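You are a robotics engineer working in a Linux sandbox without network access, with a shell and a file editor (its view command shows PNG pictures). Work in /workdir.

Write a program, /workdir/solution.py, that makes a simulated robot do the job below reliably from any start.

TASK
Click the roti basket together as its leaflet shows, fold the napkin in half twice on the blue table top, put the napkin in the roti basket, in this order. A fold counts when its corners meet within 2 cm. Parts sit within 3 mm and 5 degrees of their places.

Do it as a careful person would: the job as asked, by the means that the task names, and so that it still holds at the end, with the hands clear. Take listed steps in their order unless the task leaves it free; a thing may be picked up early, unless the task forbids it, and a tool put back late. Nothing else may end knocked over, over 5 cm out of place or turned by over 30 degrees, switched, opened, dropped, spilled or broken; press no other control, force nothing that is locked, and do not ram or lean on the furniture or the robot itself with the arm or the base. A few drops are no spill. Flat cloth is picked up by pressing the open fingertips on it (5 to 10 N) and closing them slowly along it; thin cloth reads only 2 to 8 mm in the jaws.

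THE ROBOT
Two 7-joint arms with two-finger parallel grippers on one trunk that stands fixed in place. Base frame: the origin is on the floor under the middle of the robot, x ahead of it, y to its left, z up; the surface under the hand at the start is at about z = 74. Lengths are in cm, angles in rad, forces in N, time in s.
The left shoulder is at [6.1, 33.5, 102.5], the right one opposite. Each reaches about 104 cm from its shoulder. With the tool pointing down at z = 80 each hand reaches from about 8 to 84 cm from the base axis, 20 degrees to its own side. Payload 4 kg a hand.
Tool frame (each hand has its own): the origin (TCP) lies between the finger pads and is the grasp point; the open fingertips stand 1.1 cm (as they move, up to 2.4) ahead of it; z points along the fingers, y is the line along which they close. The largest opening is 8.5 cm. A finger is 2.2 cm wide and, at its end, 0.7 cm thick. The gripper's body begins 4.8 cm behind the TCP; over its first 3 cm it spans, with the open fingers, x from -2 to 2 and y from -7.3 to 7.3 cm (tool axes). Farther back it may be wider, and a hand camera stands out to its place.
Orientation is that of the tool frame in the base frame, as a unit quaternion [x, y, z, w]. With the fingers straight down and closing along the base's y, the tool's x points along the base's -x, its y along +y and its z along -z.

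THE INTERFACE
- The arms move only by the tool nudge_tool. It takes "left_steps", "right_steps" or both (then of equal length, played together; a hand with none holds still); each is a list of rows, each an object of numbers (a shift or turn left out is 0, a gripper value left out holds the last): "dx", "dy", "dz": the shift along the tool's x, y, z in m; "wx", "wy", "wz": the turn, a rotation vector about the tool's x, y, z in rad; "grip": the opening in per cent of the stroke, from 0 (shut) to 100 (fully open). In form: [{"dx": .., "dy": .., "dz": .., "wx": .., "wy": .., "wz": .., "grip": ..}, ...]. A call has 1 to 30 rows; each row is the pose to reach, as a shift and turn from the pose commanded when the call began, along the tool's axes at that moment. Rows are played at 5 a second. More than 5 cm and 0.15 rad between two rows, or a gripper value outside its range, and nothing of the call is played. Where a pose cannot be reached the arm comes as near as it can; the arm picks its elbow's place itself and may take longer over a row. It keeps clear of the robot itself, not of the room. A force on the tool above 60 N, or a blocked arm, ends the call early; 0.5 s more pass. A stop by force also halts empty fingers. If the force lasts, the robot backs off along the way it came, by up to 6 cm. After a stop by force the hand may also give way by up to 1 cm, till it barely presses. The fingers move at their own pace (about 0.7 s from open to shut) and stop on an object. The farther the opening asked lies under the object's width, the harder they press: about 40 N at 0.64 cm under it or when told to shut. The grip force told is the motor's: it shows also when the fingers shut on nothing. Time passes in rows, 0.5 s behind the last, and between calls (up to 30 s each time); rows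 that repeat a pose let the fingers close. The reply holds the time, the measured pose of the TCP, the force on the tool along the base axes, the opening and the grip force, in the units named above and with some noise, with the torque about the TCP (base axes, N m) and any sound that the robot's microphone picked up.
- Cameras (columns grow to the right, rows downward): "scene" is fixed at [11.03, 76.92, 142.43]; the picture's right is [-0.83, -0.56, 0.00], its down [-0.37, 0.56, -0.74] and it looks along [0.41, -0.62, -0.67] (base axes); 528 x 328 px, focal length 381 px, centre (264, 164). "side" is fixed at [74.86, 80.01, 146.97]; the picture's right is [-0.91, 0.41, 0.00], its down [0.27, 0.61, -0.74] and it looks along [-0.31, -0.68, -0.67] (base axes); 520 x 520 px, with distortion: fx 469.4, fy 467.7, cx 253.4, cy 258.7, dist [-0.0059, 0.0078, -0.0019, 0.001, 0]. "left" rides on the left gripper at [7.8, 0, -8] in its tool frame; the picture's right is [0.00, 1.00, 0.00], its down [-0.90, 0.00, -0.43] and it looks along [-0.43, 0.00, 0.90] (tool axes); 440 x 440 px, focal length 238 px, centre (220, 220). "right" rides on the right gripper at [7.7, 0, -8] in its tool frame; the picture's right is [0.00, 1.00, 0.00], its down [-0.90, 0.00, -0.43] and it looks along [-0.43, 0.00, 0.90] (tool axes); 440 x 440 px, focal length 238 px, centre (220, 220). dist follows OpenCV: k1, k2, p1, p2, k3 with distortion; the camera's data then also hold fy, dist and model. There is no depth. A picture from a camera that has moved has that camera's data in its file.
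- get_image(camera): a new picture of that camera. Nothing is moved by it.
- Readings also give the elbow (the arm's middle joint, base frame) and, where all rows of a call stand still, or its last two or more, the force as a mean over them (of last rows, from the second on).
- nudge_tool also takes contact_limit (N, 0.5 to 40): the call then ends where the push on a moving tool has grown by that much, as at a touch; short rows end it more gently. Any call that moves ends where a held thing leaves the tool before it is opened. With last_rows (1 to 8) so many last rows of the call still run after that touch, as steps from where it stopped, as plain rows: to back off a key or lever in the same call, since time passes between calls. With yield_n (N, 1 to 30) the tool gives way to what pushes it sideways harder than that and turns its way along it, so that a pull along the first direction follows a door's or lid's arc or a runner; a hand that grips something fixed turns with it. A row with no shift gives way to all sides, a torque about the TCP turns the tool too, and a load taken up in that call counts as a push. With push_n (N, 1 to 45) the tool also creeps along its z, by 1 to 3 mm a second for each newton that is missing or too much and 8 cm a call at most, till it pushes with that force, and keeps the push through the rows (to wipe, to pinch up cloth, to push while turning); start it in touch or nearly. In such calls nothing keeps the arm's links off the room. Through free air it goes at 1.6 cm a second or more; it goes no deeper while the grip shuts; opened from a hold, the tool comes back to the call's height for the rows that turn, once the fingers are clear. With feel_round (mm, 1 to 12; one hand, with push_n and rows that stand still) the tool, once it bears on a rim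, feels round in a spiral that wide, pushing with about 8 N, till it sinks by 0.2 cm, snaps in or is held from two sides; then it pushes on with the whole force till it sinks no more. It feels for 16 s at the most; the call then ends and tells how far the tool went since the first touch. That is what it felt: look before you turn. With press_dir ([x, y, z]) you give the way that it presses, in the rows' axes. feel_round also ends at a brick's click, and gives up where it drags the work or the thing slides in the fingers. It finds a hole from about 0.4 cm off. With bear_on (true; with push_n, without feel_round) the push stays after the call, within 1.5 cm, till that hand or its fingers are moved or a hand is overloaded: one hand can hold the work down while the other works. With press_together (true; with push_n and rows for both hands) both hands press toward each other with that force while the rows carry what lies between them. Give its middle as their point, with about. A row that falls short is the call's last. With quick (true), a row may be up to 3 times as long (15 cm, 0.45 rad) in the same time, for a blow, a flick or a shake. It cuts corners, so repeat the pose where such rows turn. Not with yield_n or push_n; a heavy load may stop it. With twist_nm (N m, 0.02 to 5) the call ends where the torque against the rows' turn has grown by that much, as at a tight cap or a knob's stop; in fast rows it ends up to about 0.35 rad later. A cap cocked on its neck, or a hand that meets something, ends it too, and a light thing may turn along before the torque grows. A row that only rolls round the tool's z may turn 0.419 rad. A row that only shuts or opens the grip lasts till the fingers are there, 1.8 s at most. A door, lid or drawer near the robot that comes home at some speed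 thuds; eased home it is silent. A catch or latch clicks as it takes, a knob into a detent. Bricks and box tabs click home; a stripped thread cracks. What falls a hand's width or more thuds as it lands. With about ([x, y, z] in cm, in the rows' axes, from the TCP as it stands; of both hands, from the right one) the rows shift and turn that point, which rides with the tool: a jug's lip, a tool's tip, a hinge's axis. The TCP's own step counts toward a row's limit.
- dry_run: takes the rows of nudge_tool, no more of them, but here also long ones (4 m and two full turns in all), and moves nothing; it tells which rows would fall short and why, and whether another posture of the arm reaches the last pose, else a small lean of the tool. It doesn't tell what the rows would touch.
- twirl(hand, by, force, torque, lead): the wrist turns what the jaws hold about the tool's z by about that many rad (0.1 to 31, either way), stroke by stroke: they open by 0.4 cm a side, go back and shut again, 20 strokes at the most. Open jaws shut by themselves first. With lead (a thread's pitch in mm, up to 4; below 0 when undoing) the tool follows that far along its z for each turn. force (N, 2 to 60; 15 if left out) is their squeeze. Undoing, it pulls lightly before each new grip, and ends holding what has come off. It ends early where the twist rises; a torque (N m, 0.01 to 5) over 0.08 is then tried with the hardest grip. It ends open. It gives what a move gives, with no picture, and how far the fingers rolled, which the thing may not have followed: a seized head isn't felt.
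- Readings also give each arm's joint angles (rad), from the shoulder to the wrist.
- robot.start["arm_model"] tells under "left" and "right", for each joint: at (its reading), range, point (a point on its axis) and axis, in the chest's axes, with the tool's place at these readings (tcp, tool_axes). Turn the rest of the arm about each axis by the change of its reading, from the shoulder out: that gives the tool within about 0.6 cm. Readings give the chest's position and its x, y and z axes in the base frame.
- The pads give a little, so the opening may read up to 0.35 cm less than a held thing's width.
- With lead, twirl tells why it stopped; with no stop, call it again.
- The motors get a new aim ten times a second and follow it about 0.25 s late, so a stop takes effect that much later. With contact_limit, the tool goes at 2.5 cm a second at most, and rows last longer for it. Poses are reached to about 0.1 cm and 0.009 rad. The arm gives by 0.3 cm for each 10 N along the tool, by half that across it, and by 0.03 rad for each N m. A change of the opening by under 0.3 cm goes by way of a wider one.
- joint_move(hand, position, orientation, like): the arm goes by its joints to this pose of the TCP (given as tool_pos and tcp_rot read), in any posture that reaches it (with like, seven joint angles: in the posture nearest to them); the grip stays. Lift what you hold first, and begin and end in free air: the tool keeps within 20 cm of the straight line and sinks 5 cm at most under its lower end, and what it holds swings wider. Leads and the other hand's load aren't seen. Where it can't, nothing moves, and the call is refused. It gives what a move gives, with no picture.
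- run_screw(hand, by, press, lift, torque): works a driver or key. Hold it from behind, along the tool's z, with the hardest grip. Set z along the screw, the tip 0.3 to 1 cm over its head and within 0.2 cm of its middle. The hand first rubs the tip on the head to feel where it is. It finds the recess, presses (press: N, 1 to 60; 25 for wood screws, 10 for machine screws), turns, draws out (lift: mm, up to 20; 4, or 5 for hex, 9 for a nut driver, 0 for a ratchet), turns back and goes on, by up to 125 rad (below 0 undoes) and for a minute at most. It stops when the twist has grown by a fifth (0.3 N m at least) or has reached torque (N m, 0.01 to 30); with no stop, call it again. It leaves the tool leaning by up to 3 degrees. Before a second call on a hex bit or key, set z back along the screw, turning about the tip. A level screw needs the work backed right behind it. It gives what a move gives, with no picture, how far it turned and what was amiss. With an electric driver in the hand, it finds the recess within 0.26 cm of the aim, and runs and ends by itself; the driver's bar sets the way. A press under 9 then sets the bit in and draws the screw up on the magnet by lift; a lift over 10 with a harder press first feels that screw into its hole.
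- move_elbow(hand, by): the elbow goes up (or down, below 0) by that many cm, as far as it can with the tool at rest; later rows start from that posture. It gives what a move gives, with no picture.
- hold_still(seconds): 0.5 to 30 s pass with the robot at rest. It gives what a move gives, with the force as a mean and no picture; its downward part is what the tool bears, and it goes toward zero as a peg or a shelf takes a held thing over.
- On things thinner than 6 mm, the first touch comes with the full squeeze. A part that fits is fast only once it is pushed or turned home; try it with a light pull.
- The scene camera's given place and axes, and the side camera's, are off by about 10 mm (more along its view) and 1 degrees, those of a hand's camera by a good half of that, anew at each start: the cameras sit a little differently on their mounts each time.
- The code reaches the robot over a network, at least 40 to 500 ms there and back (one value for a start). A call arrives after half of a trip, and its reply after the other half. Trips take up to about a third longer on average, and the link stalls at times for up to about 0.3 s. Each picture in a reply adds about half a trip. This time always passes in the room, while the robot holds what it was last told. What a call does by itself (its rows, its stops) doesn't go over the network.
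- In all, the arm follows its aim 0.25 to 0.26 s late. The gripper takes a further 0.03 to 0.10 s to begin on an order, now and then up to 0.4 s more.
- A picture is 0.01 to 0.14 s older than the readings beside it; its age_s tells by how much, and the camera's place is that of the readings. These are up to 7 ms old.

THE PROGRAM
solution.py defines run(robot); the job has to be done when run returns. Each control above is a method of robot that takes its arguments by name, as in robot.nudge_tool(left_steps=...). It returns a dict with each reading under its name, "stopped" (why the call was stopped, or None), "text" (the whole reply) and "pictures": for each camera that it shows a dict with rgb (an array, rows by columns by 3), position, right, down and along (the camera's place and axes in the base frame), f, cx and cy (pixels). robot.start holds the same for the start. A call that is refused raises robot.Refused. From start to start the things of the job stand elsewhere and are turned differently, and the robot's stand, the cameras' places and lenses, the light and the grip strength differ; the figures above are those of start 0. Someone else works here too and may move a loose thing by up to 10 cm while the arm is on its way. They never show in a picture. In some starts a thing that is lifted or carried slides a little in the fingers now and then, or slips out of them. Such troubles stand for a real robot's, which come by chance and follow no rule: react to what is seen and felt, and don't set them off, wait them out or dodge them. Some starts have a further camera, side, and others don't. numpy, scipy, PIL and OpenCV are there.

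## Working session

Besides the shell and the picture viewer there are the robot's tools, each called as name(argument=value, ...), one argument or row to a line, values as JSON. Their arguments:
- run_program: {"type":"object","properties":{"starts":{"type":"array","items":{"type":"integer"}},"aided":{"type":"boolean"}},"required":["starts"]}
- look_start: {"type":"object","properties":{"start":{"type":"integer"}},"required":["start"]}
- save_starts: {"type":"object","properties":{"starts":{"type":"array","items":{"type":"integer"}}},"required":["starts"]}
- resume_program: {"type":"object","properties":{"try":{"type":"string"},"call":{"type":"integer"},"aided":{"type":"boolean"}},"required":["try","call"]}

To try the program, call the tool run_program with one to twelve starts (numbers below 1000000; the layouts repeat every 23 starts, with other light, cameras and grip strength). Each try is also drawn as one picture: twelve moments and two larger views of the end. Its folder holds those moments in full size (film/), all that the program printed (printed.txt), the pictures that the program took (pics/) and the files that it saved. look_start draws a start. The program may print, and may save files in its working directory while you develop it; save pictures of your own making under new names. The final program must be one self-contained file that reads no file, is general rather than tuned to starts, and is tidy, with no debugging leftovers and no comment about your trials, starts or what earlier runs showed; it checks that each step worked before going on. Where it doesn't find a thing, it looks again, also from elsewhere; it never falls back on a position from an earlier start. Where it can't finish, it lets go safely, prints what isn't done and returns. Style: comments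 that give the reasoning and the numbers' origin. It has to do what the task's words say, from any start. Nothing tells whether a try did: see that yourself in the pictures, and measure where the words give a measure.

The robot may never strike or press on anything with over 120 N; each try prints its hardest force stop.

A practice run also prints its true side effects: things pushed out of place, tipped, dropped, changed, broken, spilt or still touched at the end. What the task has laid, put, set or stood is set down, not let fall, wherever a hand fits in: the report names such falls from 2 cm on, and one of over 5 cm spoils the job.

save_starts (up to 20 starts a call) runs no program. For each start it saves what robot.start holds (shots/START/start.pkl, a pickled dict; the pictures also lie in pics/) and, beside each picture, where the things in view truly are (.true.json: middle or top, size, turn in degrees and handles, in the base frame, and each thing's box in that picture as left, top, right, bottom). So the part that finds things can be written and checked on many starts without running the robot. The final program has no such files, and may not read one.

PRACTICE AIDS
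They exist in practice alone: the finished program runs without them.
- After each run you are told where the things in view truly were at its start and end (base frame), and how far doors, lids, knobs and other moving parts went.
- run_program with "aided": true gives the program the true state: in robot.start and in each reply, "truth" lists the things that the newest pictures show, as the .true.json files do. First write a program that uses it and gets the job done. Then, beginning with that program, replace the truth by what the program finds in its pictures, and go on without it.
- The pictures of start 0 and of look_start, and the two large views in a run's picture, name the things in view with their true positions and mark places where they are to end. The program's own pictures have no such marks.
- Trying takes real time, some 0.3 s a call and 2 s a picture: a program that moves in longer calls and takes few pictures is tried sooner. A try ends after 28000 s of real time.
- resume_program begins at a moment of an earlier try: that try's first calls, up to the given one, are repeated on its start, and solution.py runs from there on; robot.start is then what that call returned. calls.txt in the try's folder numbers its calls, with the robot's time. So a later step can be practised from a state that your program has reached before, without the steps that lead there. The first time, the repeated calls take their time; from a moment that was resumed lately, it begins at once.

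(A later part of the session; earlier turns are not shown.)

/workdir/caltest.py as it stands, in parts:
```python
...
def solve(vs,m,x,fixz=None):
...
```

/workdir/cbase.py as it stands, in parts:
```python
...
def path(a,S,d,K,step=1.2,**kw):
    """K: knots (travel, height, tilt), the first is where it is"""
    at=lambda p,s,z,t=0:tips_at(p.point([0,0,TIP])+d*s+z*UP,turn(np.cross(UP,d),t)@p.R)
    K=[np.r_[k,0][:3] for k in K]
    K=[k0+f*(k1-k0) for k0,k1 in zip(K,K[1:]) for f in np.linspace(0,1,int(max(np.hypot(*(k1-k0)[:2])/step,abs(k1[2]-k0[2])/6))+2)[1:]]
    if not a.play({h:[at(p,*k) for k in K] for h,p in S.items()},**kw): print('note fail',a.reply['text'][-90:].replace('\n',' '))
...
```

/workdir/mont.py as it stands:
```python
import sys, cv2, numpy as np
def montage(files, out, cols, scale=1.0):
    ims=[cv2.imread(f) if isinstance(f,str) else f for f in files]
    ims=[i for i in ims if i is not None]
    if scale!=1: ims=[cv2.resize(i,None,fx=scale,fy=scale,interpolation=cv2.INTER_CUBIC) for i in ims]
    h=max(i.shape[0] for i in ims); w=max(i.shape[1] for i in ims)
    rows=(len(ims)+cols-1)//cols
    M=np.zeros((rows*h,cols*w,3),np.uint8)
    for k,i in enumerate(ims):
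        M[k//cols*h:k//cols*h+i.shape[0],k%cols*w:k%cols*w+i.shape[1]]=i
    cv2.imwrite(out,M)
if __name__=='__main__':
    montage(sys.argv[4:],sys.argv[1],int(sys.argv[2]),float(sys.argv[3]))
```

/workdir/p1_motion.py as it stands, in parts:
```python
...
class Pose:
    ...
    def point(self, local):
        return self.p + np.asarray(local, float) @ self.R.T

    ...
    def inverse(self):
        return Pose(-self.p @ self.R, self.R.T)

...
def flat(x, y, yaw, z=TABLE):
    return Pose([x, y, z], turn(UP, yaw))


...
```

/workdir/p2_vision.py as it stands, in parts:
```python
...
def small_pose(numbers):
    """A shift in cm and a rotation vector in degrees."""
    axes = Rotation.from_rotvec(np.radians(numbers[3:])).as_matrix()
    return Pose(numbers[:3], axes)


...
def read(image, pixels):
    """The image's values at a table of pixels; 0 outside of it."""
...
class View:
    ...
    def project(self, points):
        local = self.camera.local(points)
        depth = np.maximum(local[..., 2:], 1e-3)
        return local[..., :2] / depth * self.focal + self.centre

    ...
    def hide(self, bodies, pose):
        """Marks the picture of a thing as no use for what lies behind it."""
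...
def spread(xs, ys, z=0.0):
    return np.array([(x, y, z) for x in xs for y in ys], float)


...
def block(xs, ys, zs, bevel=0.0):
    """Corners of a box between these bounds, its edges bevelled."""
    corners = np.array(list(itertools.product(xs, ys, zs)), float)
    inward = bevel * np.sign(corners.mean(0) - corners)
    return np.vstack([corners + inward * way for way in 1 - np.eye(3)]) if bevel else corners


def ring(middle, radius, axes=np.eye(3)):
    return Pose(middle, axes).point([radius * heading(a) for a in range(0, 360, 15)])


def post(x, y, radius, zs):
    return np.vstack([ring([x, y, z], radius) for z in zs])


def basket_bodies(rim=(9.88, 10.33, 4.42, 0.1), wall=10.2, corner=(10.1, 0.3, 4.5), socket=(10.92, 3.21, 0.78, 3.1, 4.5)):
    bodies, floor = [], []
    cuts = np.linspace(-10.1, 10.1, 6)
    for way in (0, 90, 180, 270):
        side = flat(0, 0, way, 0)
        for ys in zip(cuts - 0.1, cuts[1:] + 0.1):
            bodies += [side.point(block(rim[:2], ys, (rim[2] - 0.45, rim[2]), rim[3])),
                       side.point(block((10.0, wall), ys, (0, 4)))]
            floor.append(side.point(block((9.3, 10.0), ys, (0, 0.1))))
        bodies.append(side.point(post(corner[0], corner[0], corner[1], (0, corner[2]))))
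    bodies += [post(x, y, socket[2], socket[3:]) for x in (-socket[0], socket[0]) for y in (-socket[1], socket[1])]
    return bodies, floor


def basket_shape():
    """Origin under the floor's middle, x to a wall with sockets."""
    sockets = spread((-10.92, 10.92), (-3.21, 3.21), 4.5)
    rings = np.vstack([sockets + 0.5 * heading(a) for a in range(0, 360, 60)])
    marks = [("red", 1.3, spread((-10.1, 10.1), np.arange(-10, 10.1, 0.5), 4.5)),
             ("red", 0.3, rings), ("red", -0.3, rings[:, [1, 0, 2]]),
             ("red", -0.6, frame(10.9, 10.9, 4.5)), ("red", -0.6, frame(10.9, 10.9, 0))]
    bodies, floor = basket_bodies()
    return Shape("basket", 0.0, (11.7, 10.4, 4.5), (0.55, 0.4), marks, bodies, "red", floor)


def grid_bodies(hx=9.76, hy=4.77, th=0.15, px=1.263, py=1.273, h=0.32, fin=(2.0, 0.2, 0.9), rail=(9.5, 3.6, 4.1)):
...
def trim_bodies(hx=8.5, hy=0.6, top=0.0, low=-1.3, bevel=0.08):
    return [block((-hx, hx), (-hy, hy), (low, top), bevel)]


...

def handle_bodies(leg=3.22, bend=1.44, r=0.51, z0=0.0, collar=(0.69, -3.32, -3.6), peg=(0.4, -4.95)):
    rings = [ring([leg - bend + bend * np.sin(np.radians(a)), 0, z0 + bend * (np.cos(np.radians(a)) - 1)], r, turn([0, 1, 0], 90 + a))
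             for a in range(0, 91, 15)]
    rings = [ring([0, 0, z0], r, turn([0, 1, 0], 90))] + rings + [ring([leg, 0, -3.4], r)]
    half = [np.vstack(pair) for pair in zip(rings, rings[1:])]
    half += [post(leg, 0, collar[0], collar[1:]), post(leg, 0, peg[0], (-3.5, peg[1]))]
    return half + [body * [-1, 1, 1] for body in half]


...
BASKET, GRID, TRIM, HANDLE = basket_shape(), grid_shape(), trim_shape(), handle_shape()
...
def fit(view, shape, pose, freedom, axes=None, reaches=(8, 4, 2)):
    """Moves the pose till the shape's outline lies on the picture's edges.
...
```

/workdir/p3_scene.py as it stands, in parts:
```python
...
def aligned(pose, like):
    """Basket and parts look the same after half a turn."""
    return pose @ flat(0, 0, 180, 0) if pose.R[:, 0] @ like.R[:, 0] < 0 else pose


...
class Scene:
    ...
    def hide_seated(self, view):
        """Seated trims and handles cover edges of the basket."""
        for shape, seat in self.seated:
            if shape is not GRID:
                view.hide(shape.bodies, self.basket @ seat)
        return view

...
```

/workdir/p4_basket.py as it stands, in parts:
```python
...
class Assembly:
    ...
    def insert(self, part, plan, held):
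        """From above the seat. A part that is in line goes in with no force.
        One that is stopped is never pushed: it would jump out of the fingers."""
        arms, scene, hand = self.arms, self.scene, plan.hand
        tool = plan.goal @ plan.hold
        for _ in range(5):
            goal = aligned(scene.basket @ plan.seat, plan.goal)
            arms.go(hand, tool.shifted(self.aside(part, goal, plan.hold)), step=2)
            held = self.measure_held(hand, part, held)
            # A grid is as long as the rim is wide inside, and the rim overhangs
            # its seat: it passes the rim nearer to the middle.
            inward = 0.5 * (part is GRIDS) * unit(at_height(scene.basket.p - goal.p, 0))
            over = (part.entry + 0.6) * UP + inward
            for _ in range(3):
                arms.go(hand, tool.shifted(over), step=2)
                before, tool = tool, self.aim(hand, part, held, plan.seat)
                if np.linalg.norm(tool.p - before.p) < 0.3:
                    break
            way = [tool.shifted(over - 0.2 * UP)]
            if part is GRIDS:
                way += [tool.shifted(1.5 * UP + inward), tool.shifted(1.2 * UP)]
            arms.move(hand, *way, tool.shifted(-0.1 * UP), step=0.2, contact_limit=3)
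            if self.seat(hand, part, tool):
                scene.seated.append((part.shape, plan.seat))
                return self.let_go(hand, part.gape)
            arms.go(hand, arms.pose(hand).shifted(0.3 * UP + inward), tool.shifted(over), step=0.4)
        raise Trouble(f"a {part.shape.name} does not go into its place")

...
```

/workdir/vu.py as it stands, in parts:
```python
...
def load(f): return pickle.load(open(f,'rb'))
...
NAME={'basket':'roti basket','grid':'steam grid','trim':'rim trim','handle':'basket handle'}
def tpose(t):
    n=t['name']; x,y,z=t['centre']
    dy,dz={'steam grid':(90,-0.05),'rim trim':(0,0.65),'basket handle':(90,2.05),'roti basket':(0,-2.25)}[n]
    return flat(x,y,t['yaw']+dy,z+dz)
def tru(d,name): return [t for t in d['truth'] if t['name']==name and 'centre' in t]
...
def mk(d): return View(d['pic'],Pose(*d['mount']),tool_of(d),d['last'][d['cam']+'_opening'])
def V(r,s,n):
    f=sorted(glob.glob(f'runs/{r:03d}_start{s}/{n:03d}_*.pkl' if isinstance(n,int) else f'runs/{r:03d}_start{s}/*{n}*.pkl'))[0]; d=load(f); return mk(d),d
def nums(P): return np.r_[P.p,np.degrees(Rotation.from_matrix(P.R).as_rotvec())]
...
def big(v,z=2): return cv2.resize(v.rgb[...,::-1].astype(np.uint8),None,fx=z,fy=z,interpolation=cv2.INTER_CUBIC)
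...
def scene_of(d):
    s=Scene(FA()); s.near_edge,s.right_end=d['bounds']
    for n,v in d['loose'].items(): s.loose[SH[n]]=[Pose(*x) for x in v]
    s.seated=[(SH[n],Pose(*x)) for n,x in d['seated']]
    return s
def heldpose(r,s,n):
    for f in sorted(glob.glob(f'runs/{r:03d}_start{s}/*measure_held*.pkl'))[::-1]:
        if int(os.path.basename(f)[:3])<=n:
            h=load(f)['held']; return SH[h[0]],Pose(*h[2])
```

View /workdir/v/a.png

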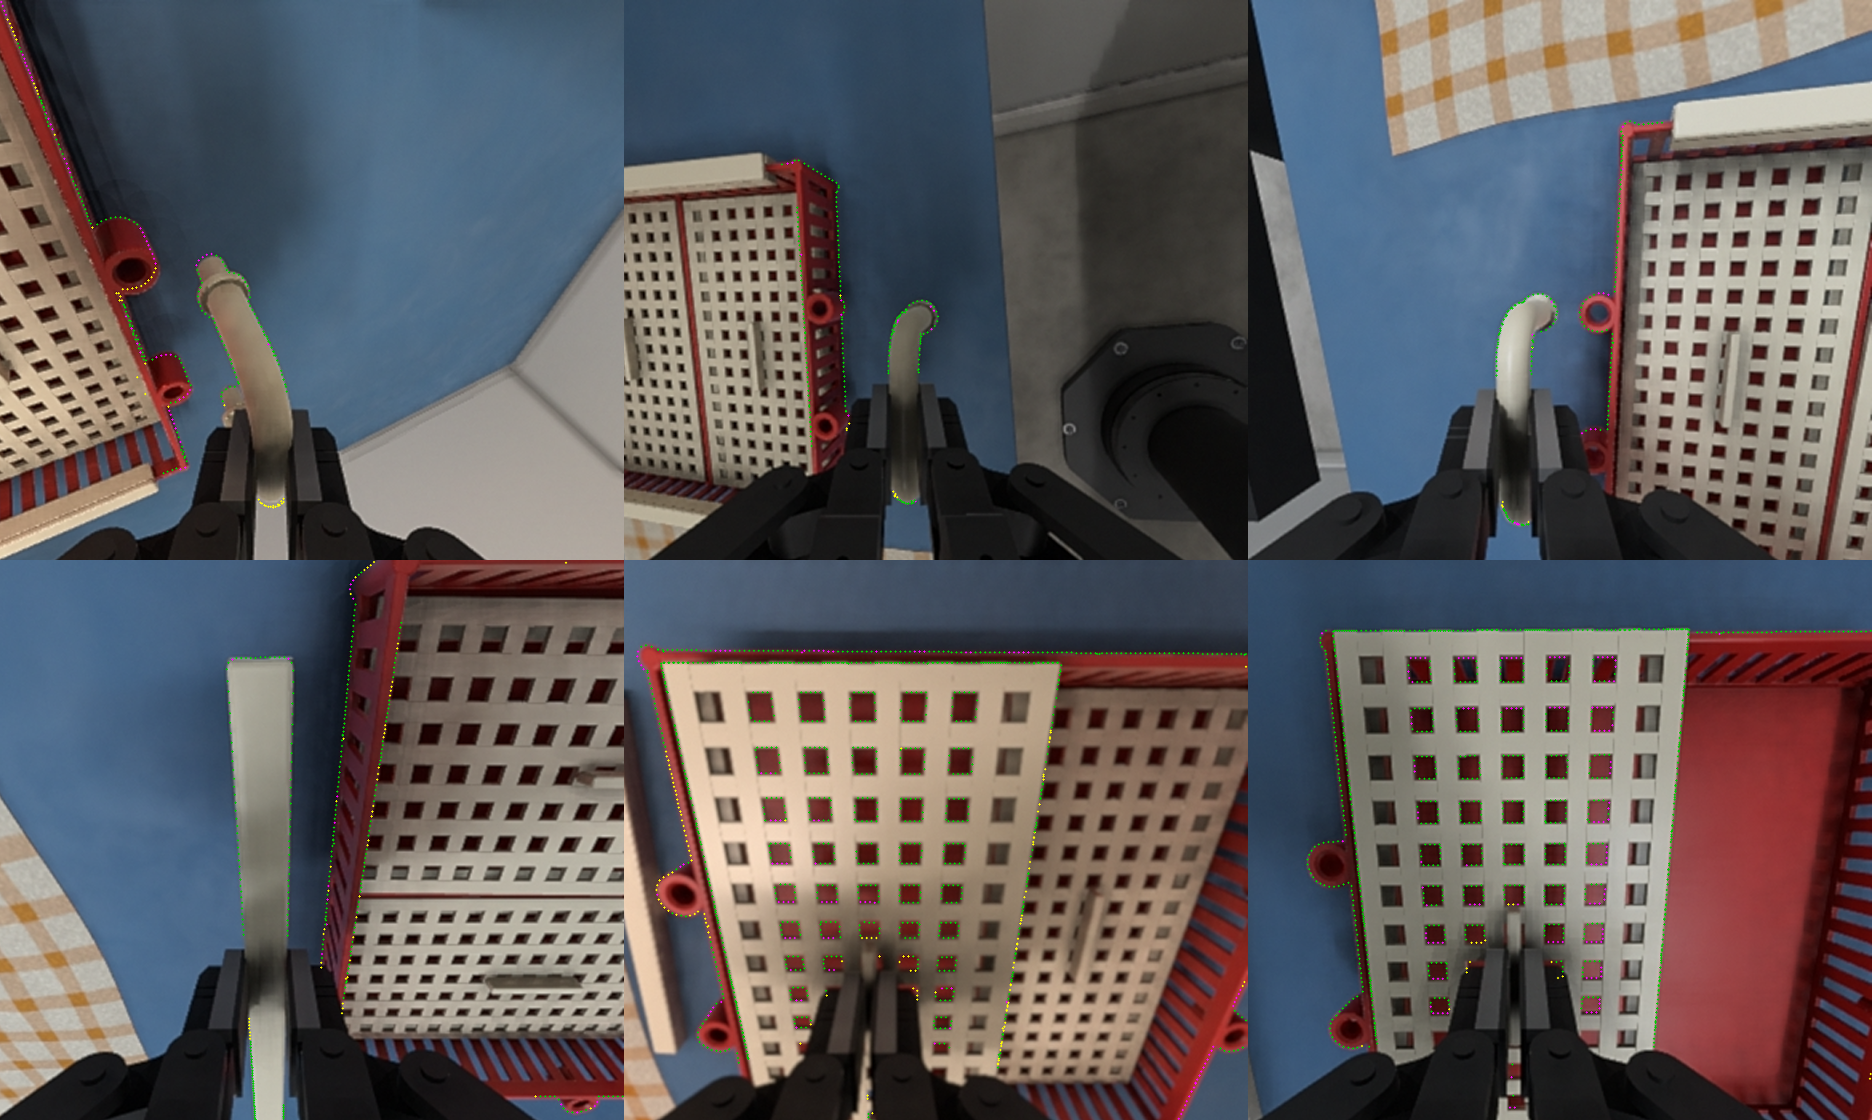

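```bash
cd /workdir && cat > t21.py <<'EOF'
exec(open('vu.py').read())
from scipy.spatial import cKDTree
J={'basket':(BASKET,lambda p:basket_bodies(p[:4],p[4],p[5:8],p[8:13])[0],[9.88,10.33,4.42,.1,10.2,10.1,.3,4.5,10.92,3.21,.78,3.1,4.5]),
 'grid':(GRID,lambda p:grid_bodies(*p[:6],fin=p[6:9],rail=p[9:12]),[9.76,4.77,.15,1.263,1.273,.32,2,.2,.9,9.5,3.6,4.1]),
 'trim':(TRIM,lambda p:trim_bodies(*p),[8.5,.6,0,-1.3,.08]),
 'handle':(HANDLE,lambda p:handle_bodies(*p[:4],p[4:7],p[7:9]),[3.22,1.44,.51,0,.69,-3.32,-3.6,.4,-4.95])}
sh,fn,p=J[sys.argv[1]]; p=np.array(p,float); D=[]
rng=np.random.default_rng(0)
for f in sorted(glob.glob('runs/036_start*/*.pkl')):
    tag=os.path.basename(f)[4:-6]; n=int(os.path.basename(f)[:3]); s=int(f.split('start')[1].split('/')[0])
    if tag in('first_look','survey','in'): continue
    d=load(f); T=[(tpose(t),t) for t in tru(d,NAME[sh.name])]
    cam=np.array(d['pic']['position']); held=heldpose(36,s,n) if tag in('aim','measure_held') else None
    T=[(P,t) for P,t in T if np.linalg.norm(P.p-cam)<27]
    if not T or sh is BASKET and tag=='pick': continue
    if sh is HANDLE and not(tag=='measure_held' and held[0] is HANDLE or tag=='approach'): continue
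    if sh in(GRID,TRIM) and not(tag=='approach' or tag=='measure_held' and held[0] is sh): continue
    v=mk(d); sc=scene_of(d); v.colour={sh.colour:v.colour[sh.colour]}
    if sh is BASKET:
        sc.loose[BASKET]=[aligned(T[0][0],sc.basket)] if sc.loose[BASKET] else [T[0][0]]; sc.hide_seated(v)
        if held: v.hide(held[0].bodies,v.camera@held[1])
        D.append([v,sc.basket,sc.basket,[1,1,.05,.12,.12,5]])
    elif held: P=v.camera@held[1]; D.append([v,P,P,[.15,.15,.1,1,1,2]])
    else:
        for P,t in T:
            px=v.project(P.p)
            if t['tilt']<1 and abs(P.p[2]-74-sh.rest)<.13 and 30<px[0]<410 and 30<px[1]<300: P.p[2]=74+sh.rest; D.append([v,P,P,[1,1,.05,.12,.12,5]])
D=[D[i] for i in rng.permutation(len(D))[:260]]; print(len(D))
for it in range(4):
    X=np.vstack(fn(p)); dO=[(np.vstack(fn(p+1e-3*e))-X)/1e-3 for e in np.eye(len(p))]; sh.bodies=fn(p); tree=cKDTree(X); A=[];B=[];S=[]
    for e in D:
        v,P0,_,fr=e; P,sup=fit(v,sh,P0,fr,None,(6,3,2)); S.append(sup)
        if sup<.4: continue
        px,out,off,w,g,pts=v.last; side,frac,sides=v.ids; ia=tree.query(sides[side,:3])[1]; ib=tree.query(sides[side,:3]+sides[side,5:8])[1]
        f=lambda X:np.sum(v.project(X)*out,1); f0=f(P.point(pts)); w=np.sqrt(w/(1+(g/.5)**2)*40/(w.sum()+20))/.3
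        Jp=np.stack([(f(P.point(pts+1e-3*(d[ia]*(1-frac[:,None])+d[ib]*frac[:,None])))-f0)/1e-3 for d in dO],1)*w[:,None]
        Jq=np.stack([(f((P@small_pose(1e-3*e*fr)).point(pts))-f0)/1e-3 for e in np.eye(6)],1)*w[:,None]
        Jq=np.vstack([Jq,np.eye(6)]); Jp=np.vstack([Jp,np.zeros((6,len(p)))]); r=np.r_[g*w,nums(P0.inverse()@P)/fr]
        Pr=lambda X:X-Jq@np.linalg.lstsq(Jq,X,rcond=None)[0]; A.append(Pr(Jp)); B.append(Pr(r))
    A=np.vstack(A); B=np.concatenate(B); H=A.T@A+np.eye(len(p))*200; p=p-1.4*np.linalg.solve(H,A.T@B); print(np.round(p,3).tolist(),'rms',round(B.std(),3),'sup',np.percentile(S,[10,50,90]))
print(np.sqrt(np.diag(np.linalg.inv(H))).round(3).tolist())
EOF
(python t21.py basket; python t21.py trim) > v/o1 2>&1 & (python t21.py handle; python t21.py grid) > v/o2 2>&1; wait; cat v/o1 v/o2
```

```text
226
[9.939, 10.311, 4.541, 0.105, 10.216, 10.088, 0.297, 4.572, 10.891, 3.206, 0.79, 3.006, 4.561] rms 0.429 sup [0.51 0.72 0.88]
[9.979, 10.295, 4.538, 0.075, 10.241, 10.078, 0.297, 4.559, 10.876, 3.202, 0.794, 2.906, 4.55] rms 0.409 sup [0.53 0.78 0.94]
[10.021, 10.305, 4.508, 0.042, 10.286, 10.097, 0.297, 4.527, 10.893, 3.207, 0.796, 2.848, 4.529] rms 0.395 sup [0.58 0.79 0.95]
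[10.059, 10.327, 4.467, 0.021, 10.331, 10.123, 0.298, 4.489, 10.921, 3.216, 0.798, 2.802, 4.497] rms 0.388 sup [0.58 0.79 0.95]
[0.003, 0.003, 0.006, 0.004, 0.003, 0.003, 0.002, 0.006, 0.004, 0.002, 0.001, 0.007, 0.005]
60
[8.481, 0.595, 0.085, -1.212, 0.08] rms 0.293 sup [0.67 0.91 1.  ]
[8.466, 0.594, 0.103, -1.19, 0.083] rms 0.294 sup [0.68 0.91 1.  ]
[8.464, 0.594, 0.108, -1.182, 0.081] rms 0.294 sup [0.68 0.9  1.  ]
[8.463, 0.594, 0.11, -1.184, 0.082] rms 0.294 sup [0.68 0.9  1.  ]
[0.016, 0.001, 0.026, 0.031, 0.004]
54
[3.243, 1.434, 0.514, -0.011, 0.699, -3.345, -3.599, 0.423, -4.751] rms 0.452 sup [0.61 0.71 0.9 ]
[3.239, 1.425, 0.512, -0.003, 0.702, -3.344, -3.573, 0.42, -4.708] rms 0.431 sup [0.62 0.75 0.9 ]
[3.236, 1.42, 0.511, 0.005, 0.701, -3.333, -3.56, 0.419, -4.692] rms 0.426 sup [0.64 0.76 0.91]
[3.236, 1.416, 0.511, 0.003, 0.7, -3.337, -3.567, 0.421, -4.687] rms 0.429 sup [0.63 0.76 0.92]
[0.005, 0.006, 0.001, 0.017, 0.002, 0.023, 0.024, 0.003, 0.026]
108
[9.78, 4.781, 0.027, 1.264, 1.274, 0.328, 2.058, 0.211, 0.916, 9.5, 3.6, 4.1] rms 0.167 sup [0.73 0.92 0.99]
[9.77, 4.774, -0.001, 1.262, 1.274, 0.328, 2.117, 0.214, 0.934, 9.5, 3.6, 4.1] rms 0.153 sup [0.84 0.96 0.98]
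[9.775, 4.777, 0.002, 1.262, 1.275, 0.329, 2.182, 0.192, 0.916, 9.5, 3.6, 4.1] rms 0.15 sup [0.84 0.95 0.98]
[9.772, 4.776, -0.002, 1.262, 1.274, 0.329, 2.206, 0.208, 0.864, 9.5, 3.6, 4.1] rms 0.149 sup [0.84 0.95 0.98]
[0.004, 0.002, 0.003, 0.001, 0.001, 0.001, 0.013, 0.016, 0.051, 0.071, 0.071, 0.071]
```

```bash
cd /workdir && sed -i 's/\[9.88,10.33,4.42,.1,10.2,10.1,.3,4.5,10.92,3.21,.78,3.1,4.5\]/[10.06,10.33,4.47,.02,10.33,10.12,.3,4.49,10.92,3.216,.8,2.8,4.5]/; s/range(4):$/range(6):/' t21.py && sed -i 's/block((10.0, wall), ys, (0, 4))/block((rim[0] + 0.02, wall), ys, (0, 4))/; s/block((9.3, 10.0), ys/block((9.3, 10.1), ys/' p2_vision.py && python t21.py basket
cat > t20.py <<'EOF'
exec(open('vu.py').read())
ims=[]
for s,n,c in((18,21,(280,20,440,260)),(18,22,(280,20,440,260)),(19,32,(20,20,180,260)),(7,21,(20,20,180,260))):
    v,d=V(36,s,n); v.rgb=np.clip(v.rgb*1.6,0,255); ims.append(big(v,4)[c[1]*4:c[3]*4,c[0]*4:c[2]*4])
montage(ims,'v/a.png',4,.75)
EOF
python t20.py
```

```text
226
[10.085, 10.345, 4.419, -0.009, 10.363, 10.143, 0.299, 4.456, 10.946, 3.222, 0.798, 2.762, 4.471] rms 0.386 sup [0.59 0.78 0.95]
[10.152, 10.331, 4.348, -0.043, 10.398, 10.173, 0.297, 4.419, 10.977, 3.232, 0.8, 2.716, 4.432] rms 0.387 sup [0.59 0.79 0.95]
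[10.237, 10.342, 4.242, -0.086, 10.462, 10.224, 0.301, 4.362, 11.038, 3.249, 0.804, 2.648, 4.374] rms 0.383 sup [0.57 0.78 0.96]
[10.243, 10.405, 4.209, -0.066, 10.507, 10.26, 0.304, 4.317, 11.083, 3.262, 0.808, 2.598, 4.328] rms 0.369 sup [0.51 0.74 0.91]
[10.264, 10.475, 4.158, -0.053, 10.562, 10.306, 0.309, 4.267, 11.141, 3.281, 0.812, 2.527, 4.27] rms 0.371 sup [0.49 0.72 0.91]
[10.286, 10.546, 4.087, -0.045, 10.615, 10.352, 0.315, 4.21, 11.201, 3.3, 0.816, 2.449, 4.202] rms 0.364 sup [0.4  0.7  0.86]
[0.004, 0.004, 0.004, 0.002, 0.004, 0.004, 0.003, 0.005, 0.004, 0.002, 0.002, 0.007, 0.005]
```

View /workdir/v/a.png

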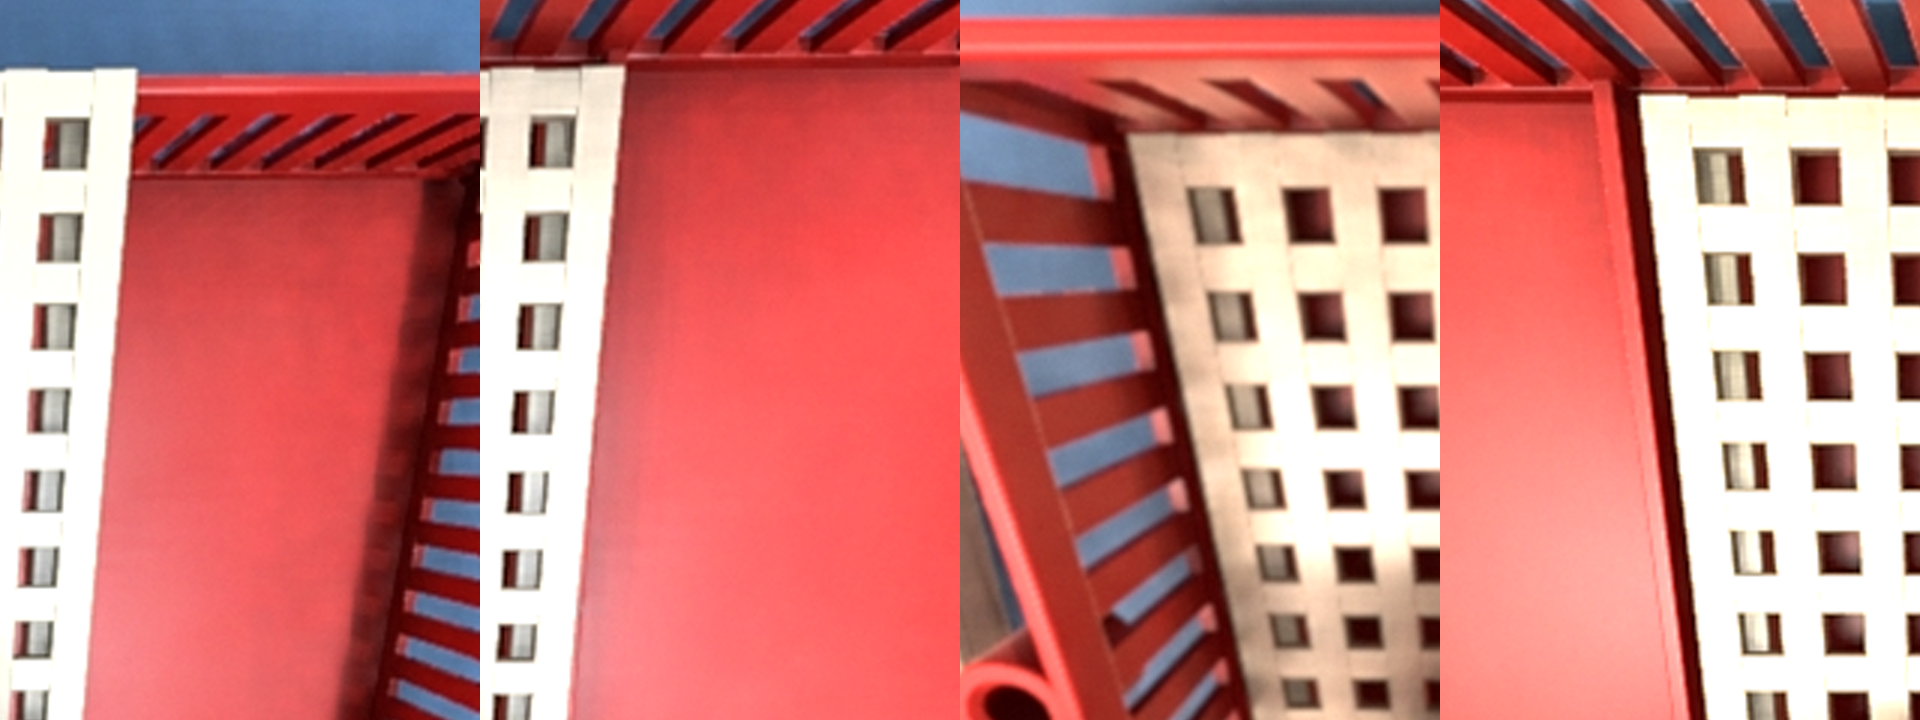

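```bash
cd /workdir && python - <<'EOF'
s=open('t21.py').read()
s=s.replace("    v=mk(d); sc=scene_of(d);","    if tag=='calibrate': d['mount']=load([g for g in sorted(glob.glob(f'runs/036_start{s}/*_survey_{d[\"cam\"][0]}.pkl'))][-1])['mount']\n    v=mk(d); sc=scene_of(d);")
s=s.replace("[10.06,10.33,4.47,.02,10.33,10.12,.3,4.49,10.92,3.216,.8,2.8,4.5]","[9.95,10.3,4.5,.1,10.3,10.1,.3,4.5,10.9,3.2,.8,2.8,4.5]").replace("p=p-1.4*","p=p-1.0*").replace("np.eye(len(p))*200;","np.diag([200,200,200,1e8]+[200]*9 if sh is BASKET else [200]*len(p));")
s=s.replace("A=[];B=[];S=[]","A=[];B=[];S=[];Z=[]").replace("S.append(sup)","S.append(sup); Z.append(P.p[2])").replace("'sup',np","np.mean(Z),'sup',np")
open('t21.py','w').write(s)
EOF
python t21.py basket
```

```text
226
[10.039, 10.342, 4.474, 0.1, 10.355, 10.141, 0.298, 4.452, 10.945, 3.216, 0.802, 2.759, 4.458] rms 0.419 73.97046089122364 sup [0.61 0.77 0.94]
[10.097, 10.386, 4.44, 0.1, 10.41, 10.186, 0.298, 4.401, 10.992, 3.232, 0.804, 2.711, 4.415] rms 0.399 73.97182482853341 sup [0.57 0.79 0.94]
[10.138, 10.427, 4.402, 0.1, 10.457, 10.223, 0.3, 4.358, 11.035, 3.246, 0.806, 2.66, 4.375] rms 0.387 73.97100066121574 sup [0.6  0.79 0.95]
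[10.166, 10.471, 4.352, 0.1, 10.501, 10.256, 0.306, 4.314, 11.079, 3.259, 0.808, 2.606, 4.329] rms 0.378 73.9668395284239 sup [0.58 0.8  0.94]
[10.19, 10.517, 4.294, 0.1, 10.544, 10.292, 0.311, 4.268, 11.123, 3.272, 0.811, 2.554, 4.28] rms 0.379 73.96779872105971 sup [0.57 0.77 0.94]
[10.214, 10.564, 4.237, 0.1, 10.586, 10.33, 0.314, 4.222, 11.17, 3.286, 0.814, 2.5, 4.233] rms 0.376 73.97049408279507 sup [0.46 0.76 0.94]
[0.004, 0.004, 0.003, 0.0, 0.003, 0.004, 0.003, 0.005, 0.004, 0.002, 0.002, 0.007, 0.004]
```

```bash
cd /workdir && cat > t22.py <<'EOF'
src=open('t21.py').read(); import sys; sys.argv=['','basket']; exec(src[:src.index('for it in range')])
for p in ([9.95,10.3,4.5,.1,10.3,10.1,.3,4.5,10.9,3.2,.8,2.8,4.5],[10.138, 10.427, 4.402, 0.1, 10.457, 10.223, 0.3, 4.358, 11.035, 3.246, 0.806, 2.66, 4.375]):
  p=np.array(p); sh.bodies=fn(p); R=[]
  for v,P0,_,fr in D:
    P,sup=fit(v,sh,P0,fr,None,(6,3,3)); px,out,off,w,g,pts=v.last
    o=(np.c_[out,0*out[:,0]]@v.camera.R.T)@P.R; m=abs(pts[:,:2]).max(1); outward=np.sum(o[:,:2]*pts[:,:2]*(abs(pts[:,:2])==m[:,None]),1)>0
    kind=np.where(m>p[1]+.2,3,np.where(abs(pts[:,:2]).min(1)>9.7,4,np.where(pts[:,2]<1,2,np.where(outward,0,1))))
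    dist=np.linalg.norm(P.point(pts)-v.camera.p,axis=1); R.append(np.c_[kind,dist,g,w,g*dist/238])
  R=np.vstack(R)
  for k,n in enumerate(('rim out','rim in','bottom','socket','post')):
    print(f'{n:8s}',end='')
    for lo,hi in((0,15),(15,20),(20,27),(27,50)):
        a=R[(R[:,0]==k)&(R[:,1]>lo)&(R[:,1]<hi)]; b=a[a[:,3]>.5]; print(f' | n {len(b):5d} {len(b)/max(1,len(a)):.2f}',np.percentile(b[:,2],[20,50,80]) if len(b) else '',end='')
    print()
EOF
python t22.py
```

```text
226
rim out  | n 11598 0.94 [-0.38 -0.03  0.3 ] | n  5587 0.93 [-0.38 -0.01  0.28] | n  2531 0.92 [-0.39 -0.1   0.27] | n   568 0.96 [-0.28  0.02  0.34]
rim in   | n  2284 0.84 [-0.06  0.14  0.42] | n  1222 0.75 [-0.08  0.29  0.71] | n    41 0.61 [-1.   -0.27  0.44] | n     5 0.31 [2.16 2.89 3.  ]
bottom   | n   614 0.67 [-0.04  0.13  0.39] | n  2512 0.79 [-0.07  0.12  0.45] | n  1006 0.78 [-0.1   0.19  0.74] | n     1 0.07 [0.09 0.09 0.09]
socket   | n  1494 0.90 [-0.37  0.02  0.44] | n  3313 0.89 [-0.29  0.16  0.65] | n   587 0.96 [-0.41  0.1   0.56] | n    58 0.87 [-0.35  0.02  0.47]
post     | n  1274 0.89 [-0.51  0.13  0.74] | n   997 0.86 [-0.54  0.15  0.72] | n  1252 0.94 [-0.62  0.16  0.77] | n   128 0.66 [-0.42  0.22  0.94]
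rim out  | n 16524 0.95 [-0.4  -0.    0.37] | n  7472 0.94 [-0.4  -0.02  0.35] | n  2543 0.92 [-0.35 -0.05  0.32] | n   586 0.95 [-0.24  0.05  0.41]
rim in   | n  1636 0.80 [-0.3   0.02  0.3 ] | n  1107 0.74 [-0.37  0.06  0.43] | n    32 0.52 [-0.98 -0.25  0.29] | n     3 0.30 [0.12 0.28 1.51]
bottom   | n   709 0.71 [-0.16  0.03  0.23] | n  2405 0.79 [-0.21  0.03  0.41] | n   989 0.78 [-0.21  0.06  1.06] | n     4 0.31 [1.7  2.7  2.85]
socket   | n  1302 0.91 [-0.5  -0.1   0.27] | n  3436 0.87 [-0.3   0.1   0.53] | n   629 0.98 [-0.33  0.06  0.43] | n    65 0.93 [-0.43  0.02  0.4 ]
post     | n  1665 0.92 [-0.56 -0.05  0.39] | n  1091 0.87 [-0.53  0.03  0.5 ] | n  1254 0.94 [-0.61  0.03  0.65] | n   198 0.77 [-0.56  0.03  0.68]
```

```bash
cd /workdir && python - <<'EOF'
s=open('t21.py').read()
s=s.replace("np.diag([200,200,200,1e8]+[200]*9","np.diag([200,1e9,1e9,1e8,200,200,200,200,1e9,200,200,200,200]").replace("range(6):\n    X","range(3):\n    X")
open('t21.py','w').write(s)
EOF
python t21.py basket; python - <<'EOF'
import pickle
d=pickle.load(open('/workdir/runs/036_start18/061_in_r.pkl','rb'))
for t in d['truth']: print(t)
print(d['last']['text'])
EOF
```

```text
226
[10.006, 10.3, 4.5, 0.1, 10.314, 10.104, 0.295, 4.474, 10.9, 3.204, 0.8, 2.792, 4.484] rms 0.419 73.97046089122364 sup [0.61 0.77 0.94]
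[10.029, 10.3, 4.5, 0.1, 10.326, 10.109, 0.291, 4.459, 10.9, 3.206, 0.8, 2.788, 4.475] rms 0.402 73.98330116450687 sup [0.61 0.79 0.95]
[10.043, 10.3, 4.5, 0.1, 10.338, 10.112, 0.29, 4.444, 10.9, 3.207, 0.801, 2.78, 4.471] rms 0.396 73.98907236909135 sup [0.59 0.78 0.94]
[0.002, 0.0, 0.0, 0.0, 0.001, 0.002, 0.002, 0.004, 0.0, 0.001, 0.001, 0.005, 0.003]
{'name': 'roti basket', 'centre': [53.7, -37.2, 76.2], 'size': [23.4, 20.8, 4.5], 'yaw': -7.0, 'tilt': 0, 'foot_top_z': [74.0, 78.5]}
{'name': 'steam grid', 'centre': [58.6, -37.7, 75.4], 'size': [9.5, 19.5, 1.7], 'yaw': -8.0, 'tilt': 2, 'foot_top_z': [74.4, 76.4]}
{'name': 'steam grid', 'centre': [48.8, -36.5, 75.2], 'size': [9.5, 19.5, 1.7], 'yaw': -7.0, 'tilt': 0, 'foot_top_z': [74.4, 76.1]}
{'name': 'basket handle', 'centre': [58.0, 28.7, 77.2], 'size': [1.4, 7.8, 5.5], 'yaw': -90.0, 'tilt': 0, 'foot_top_z': [74.5, 80.0]}
{'name': 'rim trim', 'centre': [55.0, -27.1, 78.3], 'size': [17.0, 1.2, 1.3], 'yaw': 173.0, 'tilt': 0, 'foot_top_z': [77.6, 78.9]}
{'name': 'basket handle', 'centre': [43.1, -36.1, 81.2], 'size': [1.4, 7.8, 5.5], 'yaw': -8.0, 'tilt': 0, 'foot_top_z': [78.5, 84.0]}
{'name': 'rim trim', 'centre': [52.5, -47.3, 78.3], 'size': [17.0, 1.2, 1.3], 'yaw': -7.0, 'tilt': 0, 'foot_top_z': [77.6, 78.9]}
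{'name': 'napkin', 'centre': [47.6, -7.8, 74.0], 'corners': [[31.3, 7.2, 74.1], [32.6, -23.1, 74.1], [63.0, -22.3, 74.2], [61.6, 7.9, 74.1]], 'top_z': 74.2, 'own_corners': [[31.3, 7.2, 74.1], [32.6, -23.1, 74.1], [63.0, -22.3, 74.2], [61.6, 7.9, 74.1]], 'lies_open': 1.0}
{'name': 'blue table top', 'top': [60.0, -11.7, 74.0], 'size': [121.5, 68.0], 'yaw': -90.0}
{'name': 'roti basket', 'top': [53.7, -37.2, 75.2], 'size': [19.6, 19.6], 'yaw': -7.0}
t: 355.8
left_tool_pos: [26.95, 46.46, 105.92]
left_tcp_rot: [0.907, 0.422, 0.0, -0.001]
left_wrist_force: [0.0, -0.8, 0.0]
left_wrist_torque: [0.02, 0.03, 0.0]
left_opening: 8.51
left_grasp_force: 0.0
left_joint angles: [0.185, -0.195, 0.62, 1.958, 0.117, 1.346, -0.471]
left_elbow: [-1.38, 35.11, 143.67]
right_tool_pos: [43.4, -36.67, 84.63]
right_tcp_rot: [0.753, 0.632, 0.013, -0.184]
right_wrist_force: [-0.5, -0.3, 0.3]
right_wrist_torque: [0.03, 0.03, 0.01]
right_opening: 1.01
right_grasp_force: 24.3
right_joint angles: [-0.672, 0.716, -0.602, 1.761, 0.136, 1.031, 1.452]
right_elbow: [27.04, -50.45, 134.49]
right joints allow a turn about the tool's z of: [5.76, -2.618]
chest position: [0.01, 0.01, 102.48]
chest axes: [[1.0, 0.0, 0.0], [0.0, 1.0, 0.0], [0.0, 0.0, 1.0]]
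stopped in row 8 (right hand): the force on the tool changed by as much as was asked; the commanded pose now lies on the row's line, as far along as the tool got
```

```bash
cd /workdir && python - <<'EOF'
s=open('p2_vision.py').read()
a=s.index('def basket_bodies('); b=s.index('def basket_shape():'); s=s[:a]+s[b:]
s=s.replace('''    bodies, floor = basket_bodies()
''','''    bodies = [post(x, y, 0.8, (2.8, 4.5)) for x, y, _ in sockets]
    bodies += [post(x, y, 0.3, (0, 4.48)) for x, y, _ in spread((-10.1, 10.1), (-10.1, 10.1))]
    # The walls come in pieces, as some of them may be behind the camera.
    pieces = [(flat(0, 0, way, 0), (y - 2.2, y + 2.2))
              for way in range(0, 360, 90) for y in range(-8, 9, 4)]
    bodies += [side.point(block((10, 10.31), ys, (0, 4.5), 0.09)) for side, ys in pieces]
    floor = [side.point(block((9.3, 10.2), ys, (0, 0.1))) for side, ys in pieces]
''').replace("spread((-10.92, 10.92), (-3.21, 3.21), 4.5)","spread((-10.9, 10.9), (-3.2, 3.2), 4.5)")
s=s.replace("def handle_bodies(leg=3.22, bend=1.44, r=0.51, z0=0.0, collar=(0.69, -3.32, -3.6), peg=(0.4, -4.95)):","def handle_bodies(leg=3.22, bend=1.42, r=0.51, z0=0.0, collar=(0.7, -3.34, -3.57), peg=(0.42, -4.97, .42)):")
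s=s.replace("post(leg, 0, peg[0], (-3.5, peg[1]))]","np.vstack([ring([leg, 0, -3.5], peg[0])] + [ring([leg, 0, peg[1] + peg[2] * (1 - np.sin(a))], peg[0] - peg[2] * (1 - np.cos(a))) for a in np.radians((0, 20, 40, 60, 80))])]")
open('p2_vision.py','w').write(s)
s=open('t21.py').read()
s=s.replace("p[7:9]),[3.22,1.44,.51,0,.69,-3.32,-3.6,.4,-4.95]","p[7:10]),[3.22,1.42,.51,0,.7,-3.34,-3.57,.42,-4.97,.4]").replace("range(3):\n    X","range(5):\n    X")
open('t21.py','w').write(s)
EOF
python t21.py handle
```

```text
54
[3.232, 1.421, 0.511, 0.003, 0.701, -3.343, -3.567, 0.422, -4.916, 0.312] rms 0.433 81.79290691531789 sup [0.63 0.76 0.92]
[3.236, 1.42, 0.511, 0.004, 0.702, -3.342, -3.565, 0.423, -4.868, 0.247] rms 0.43 81.7721851773688 sup [0.63 0.75 0.93]
[3.236, 1.419, 0.511, 0.003, 0.702, -3.337, -3.56, 0.423, -4.818, 0.181] rms 0.427 81.76446060865698 sup [0.64 0.76 0.92]
[3.238, 1.416, 0.511, -0.0, 0.702, -3.343, -3.559, 0.422, -4.792, 0.145] rms 0.426 81.76354131838943 sup [0.63 0.76 0.92]
[3.238, 1.416, 0.511, 0.0, 0.702, -3.343, -3.559, 0.421, -4.769, 0.113] rms 0.426 81.76441669111267 sup [0.62 0.75 0.92]
[0.005, 0.006, 0.001, 0.018, 0.002, 0.024, 0.024, 0.003, 0.035, 0.04]
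```

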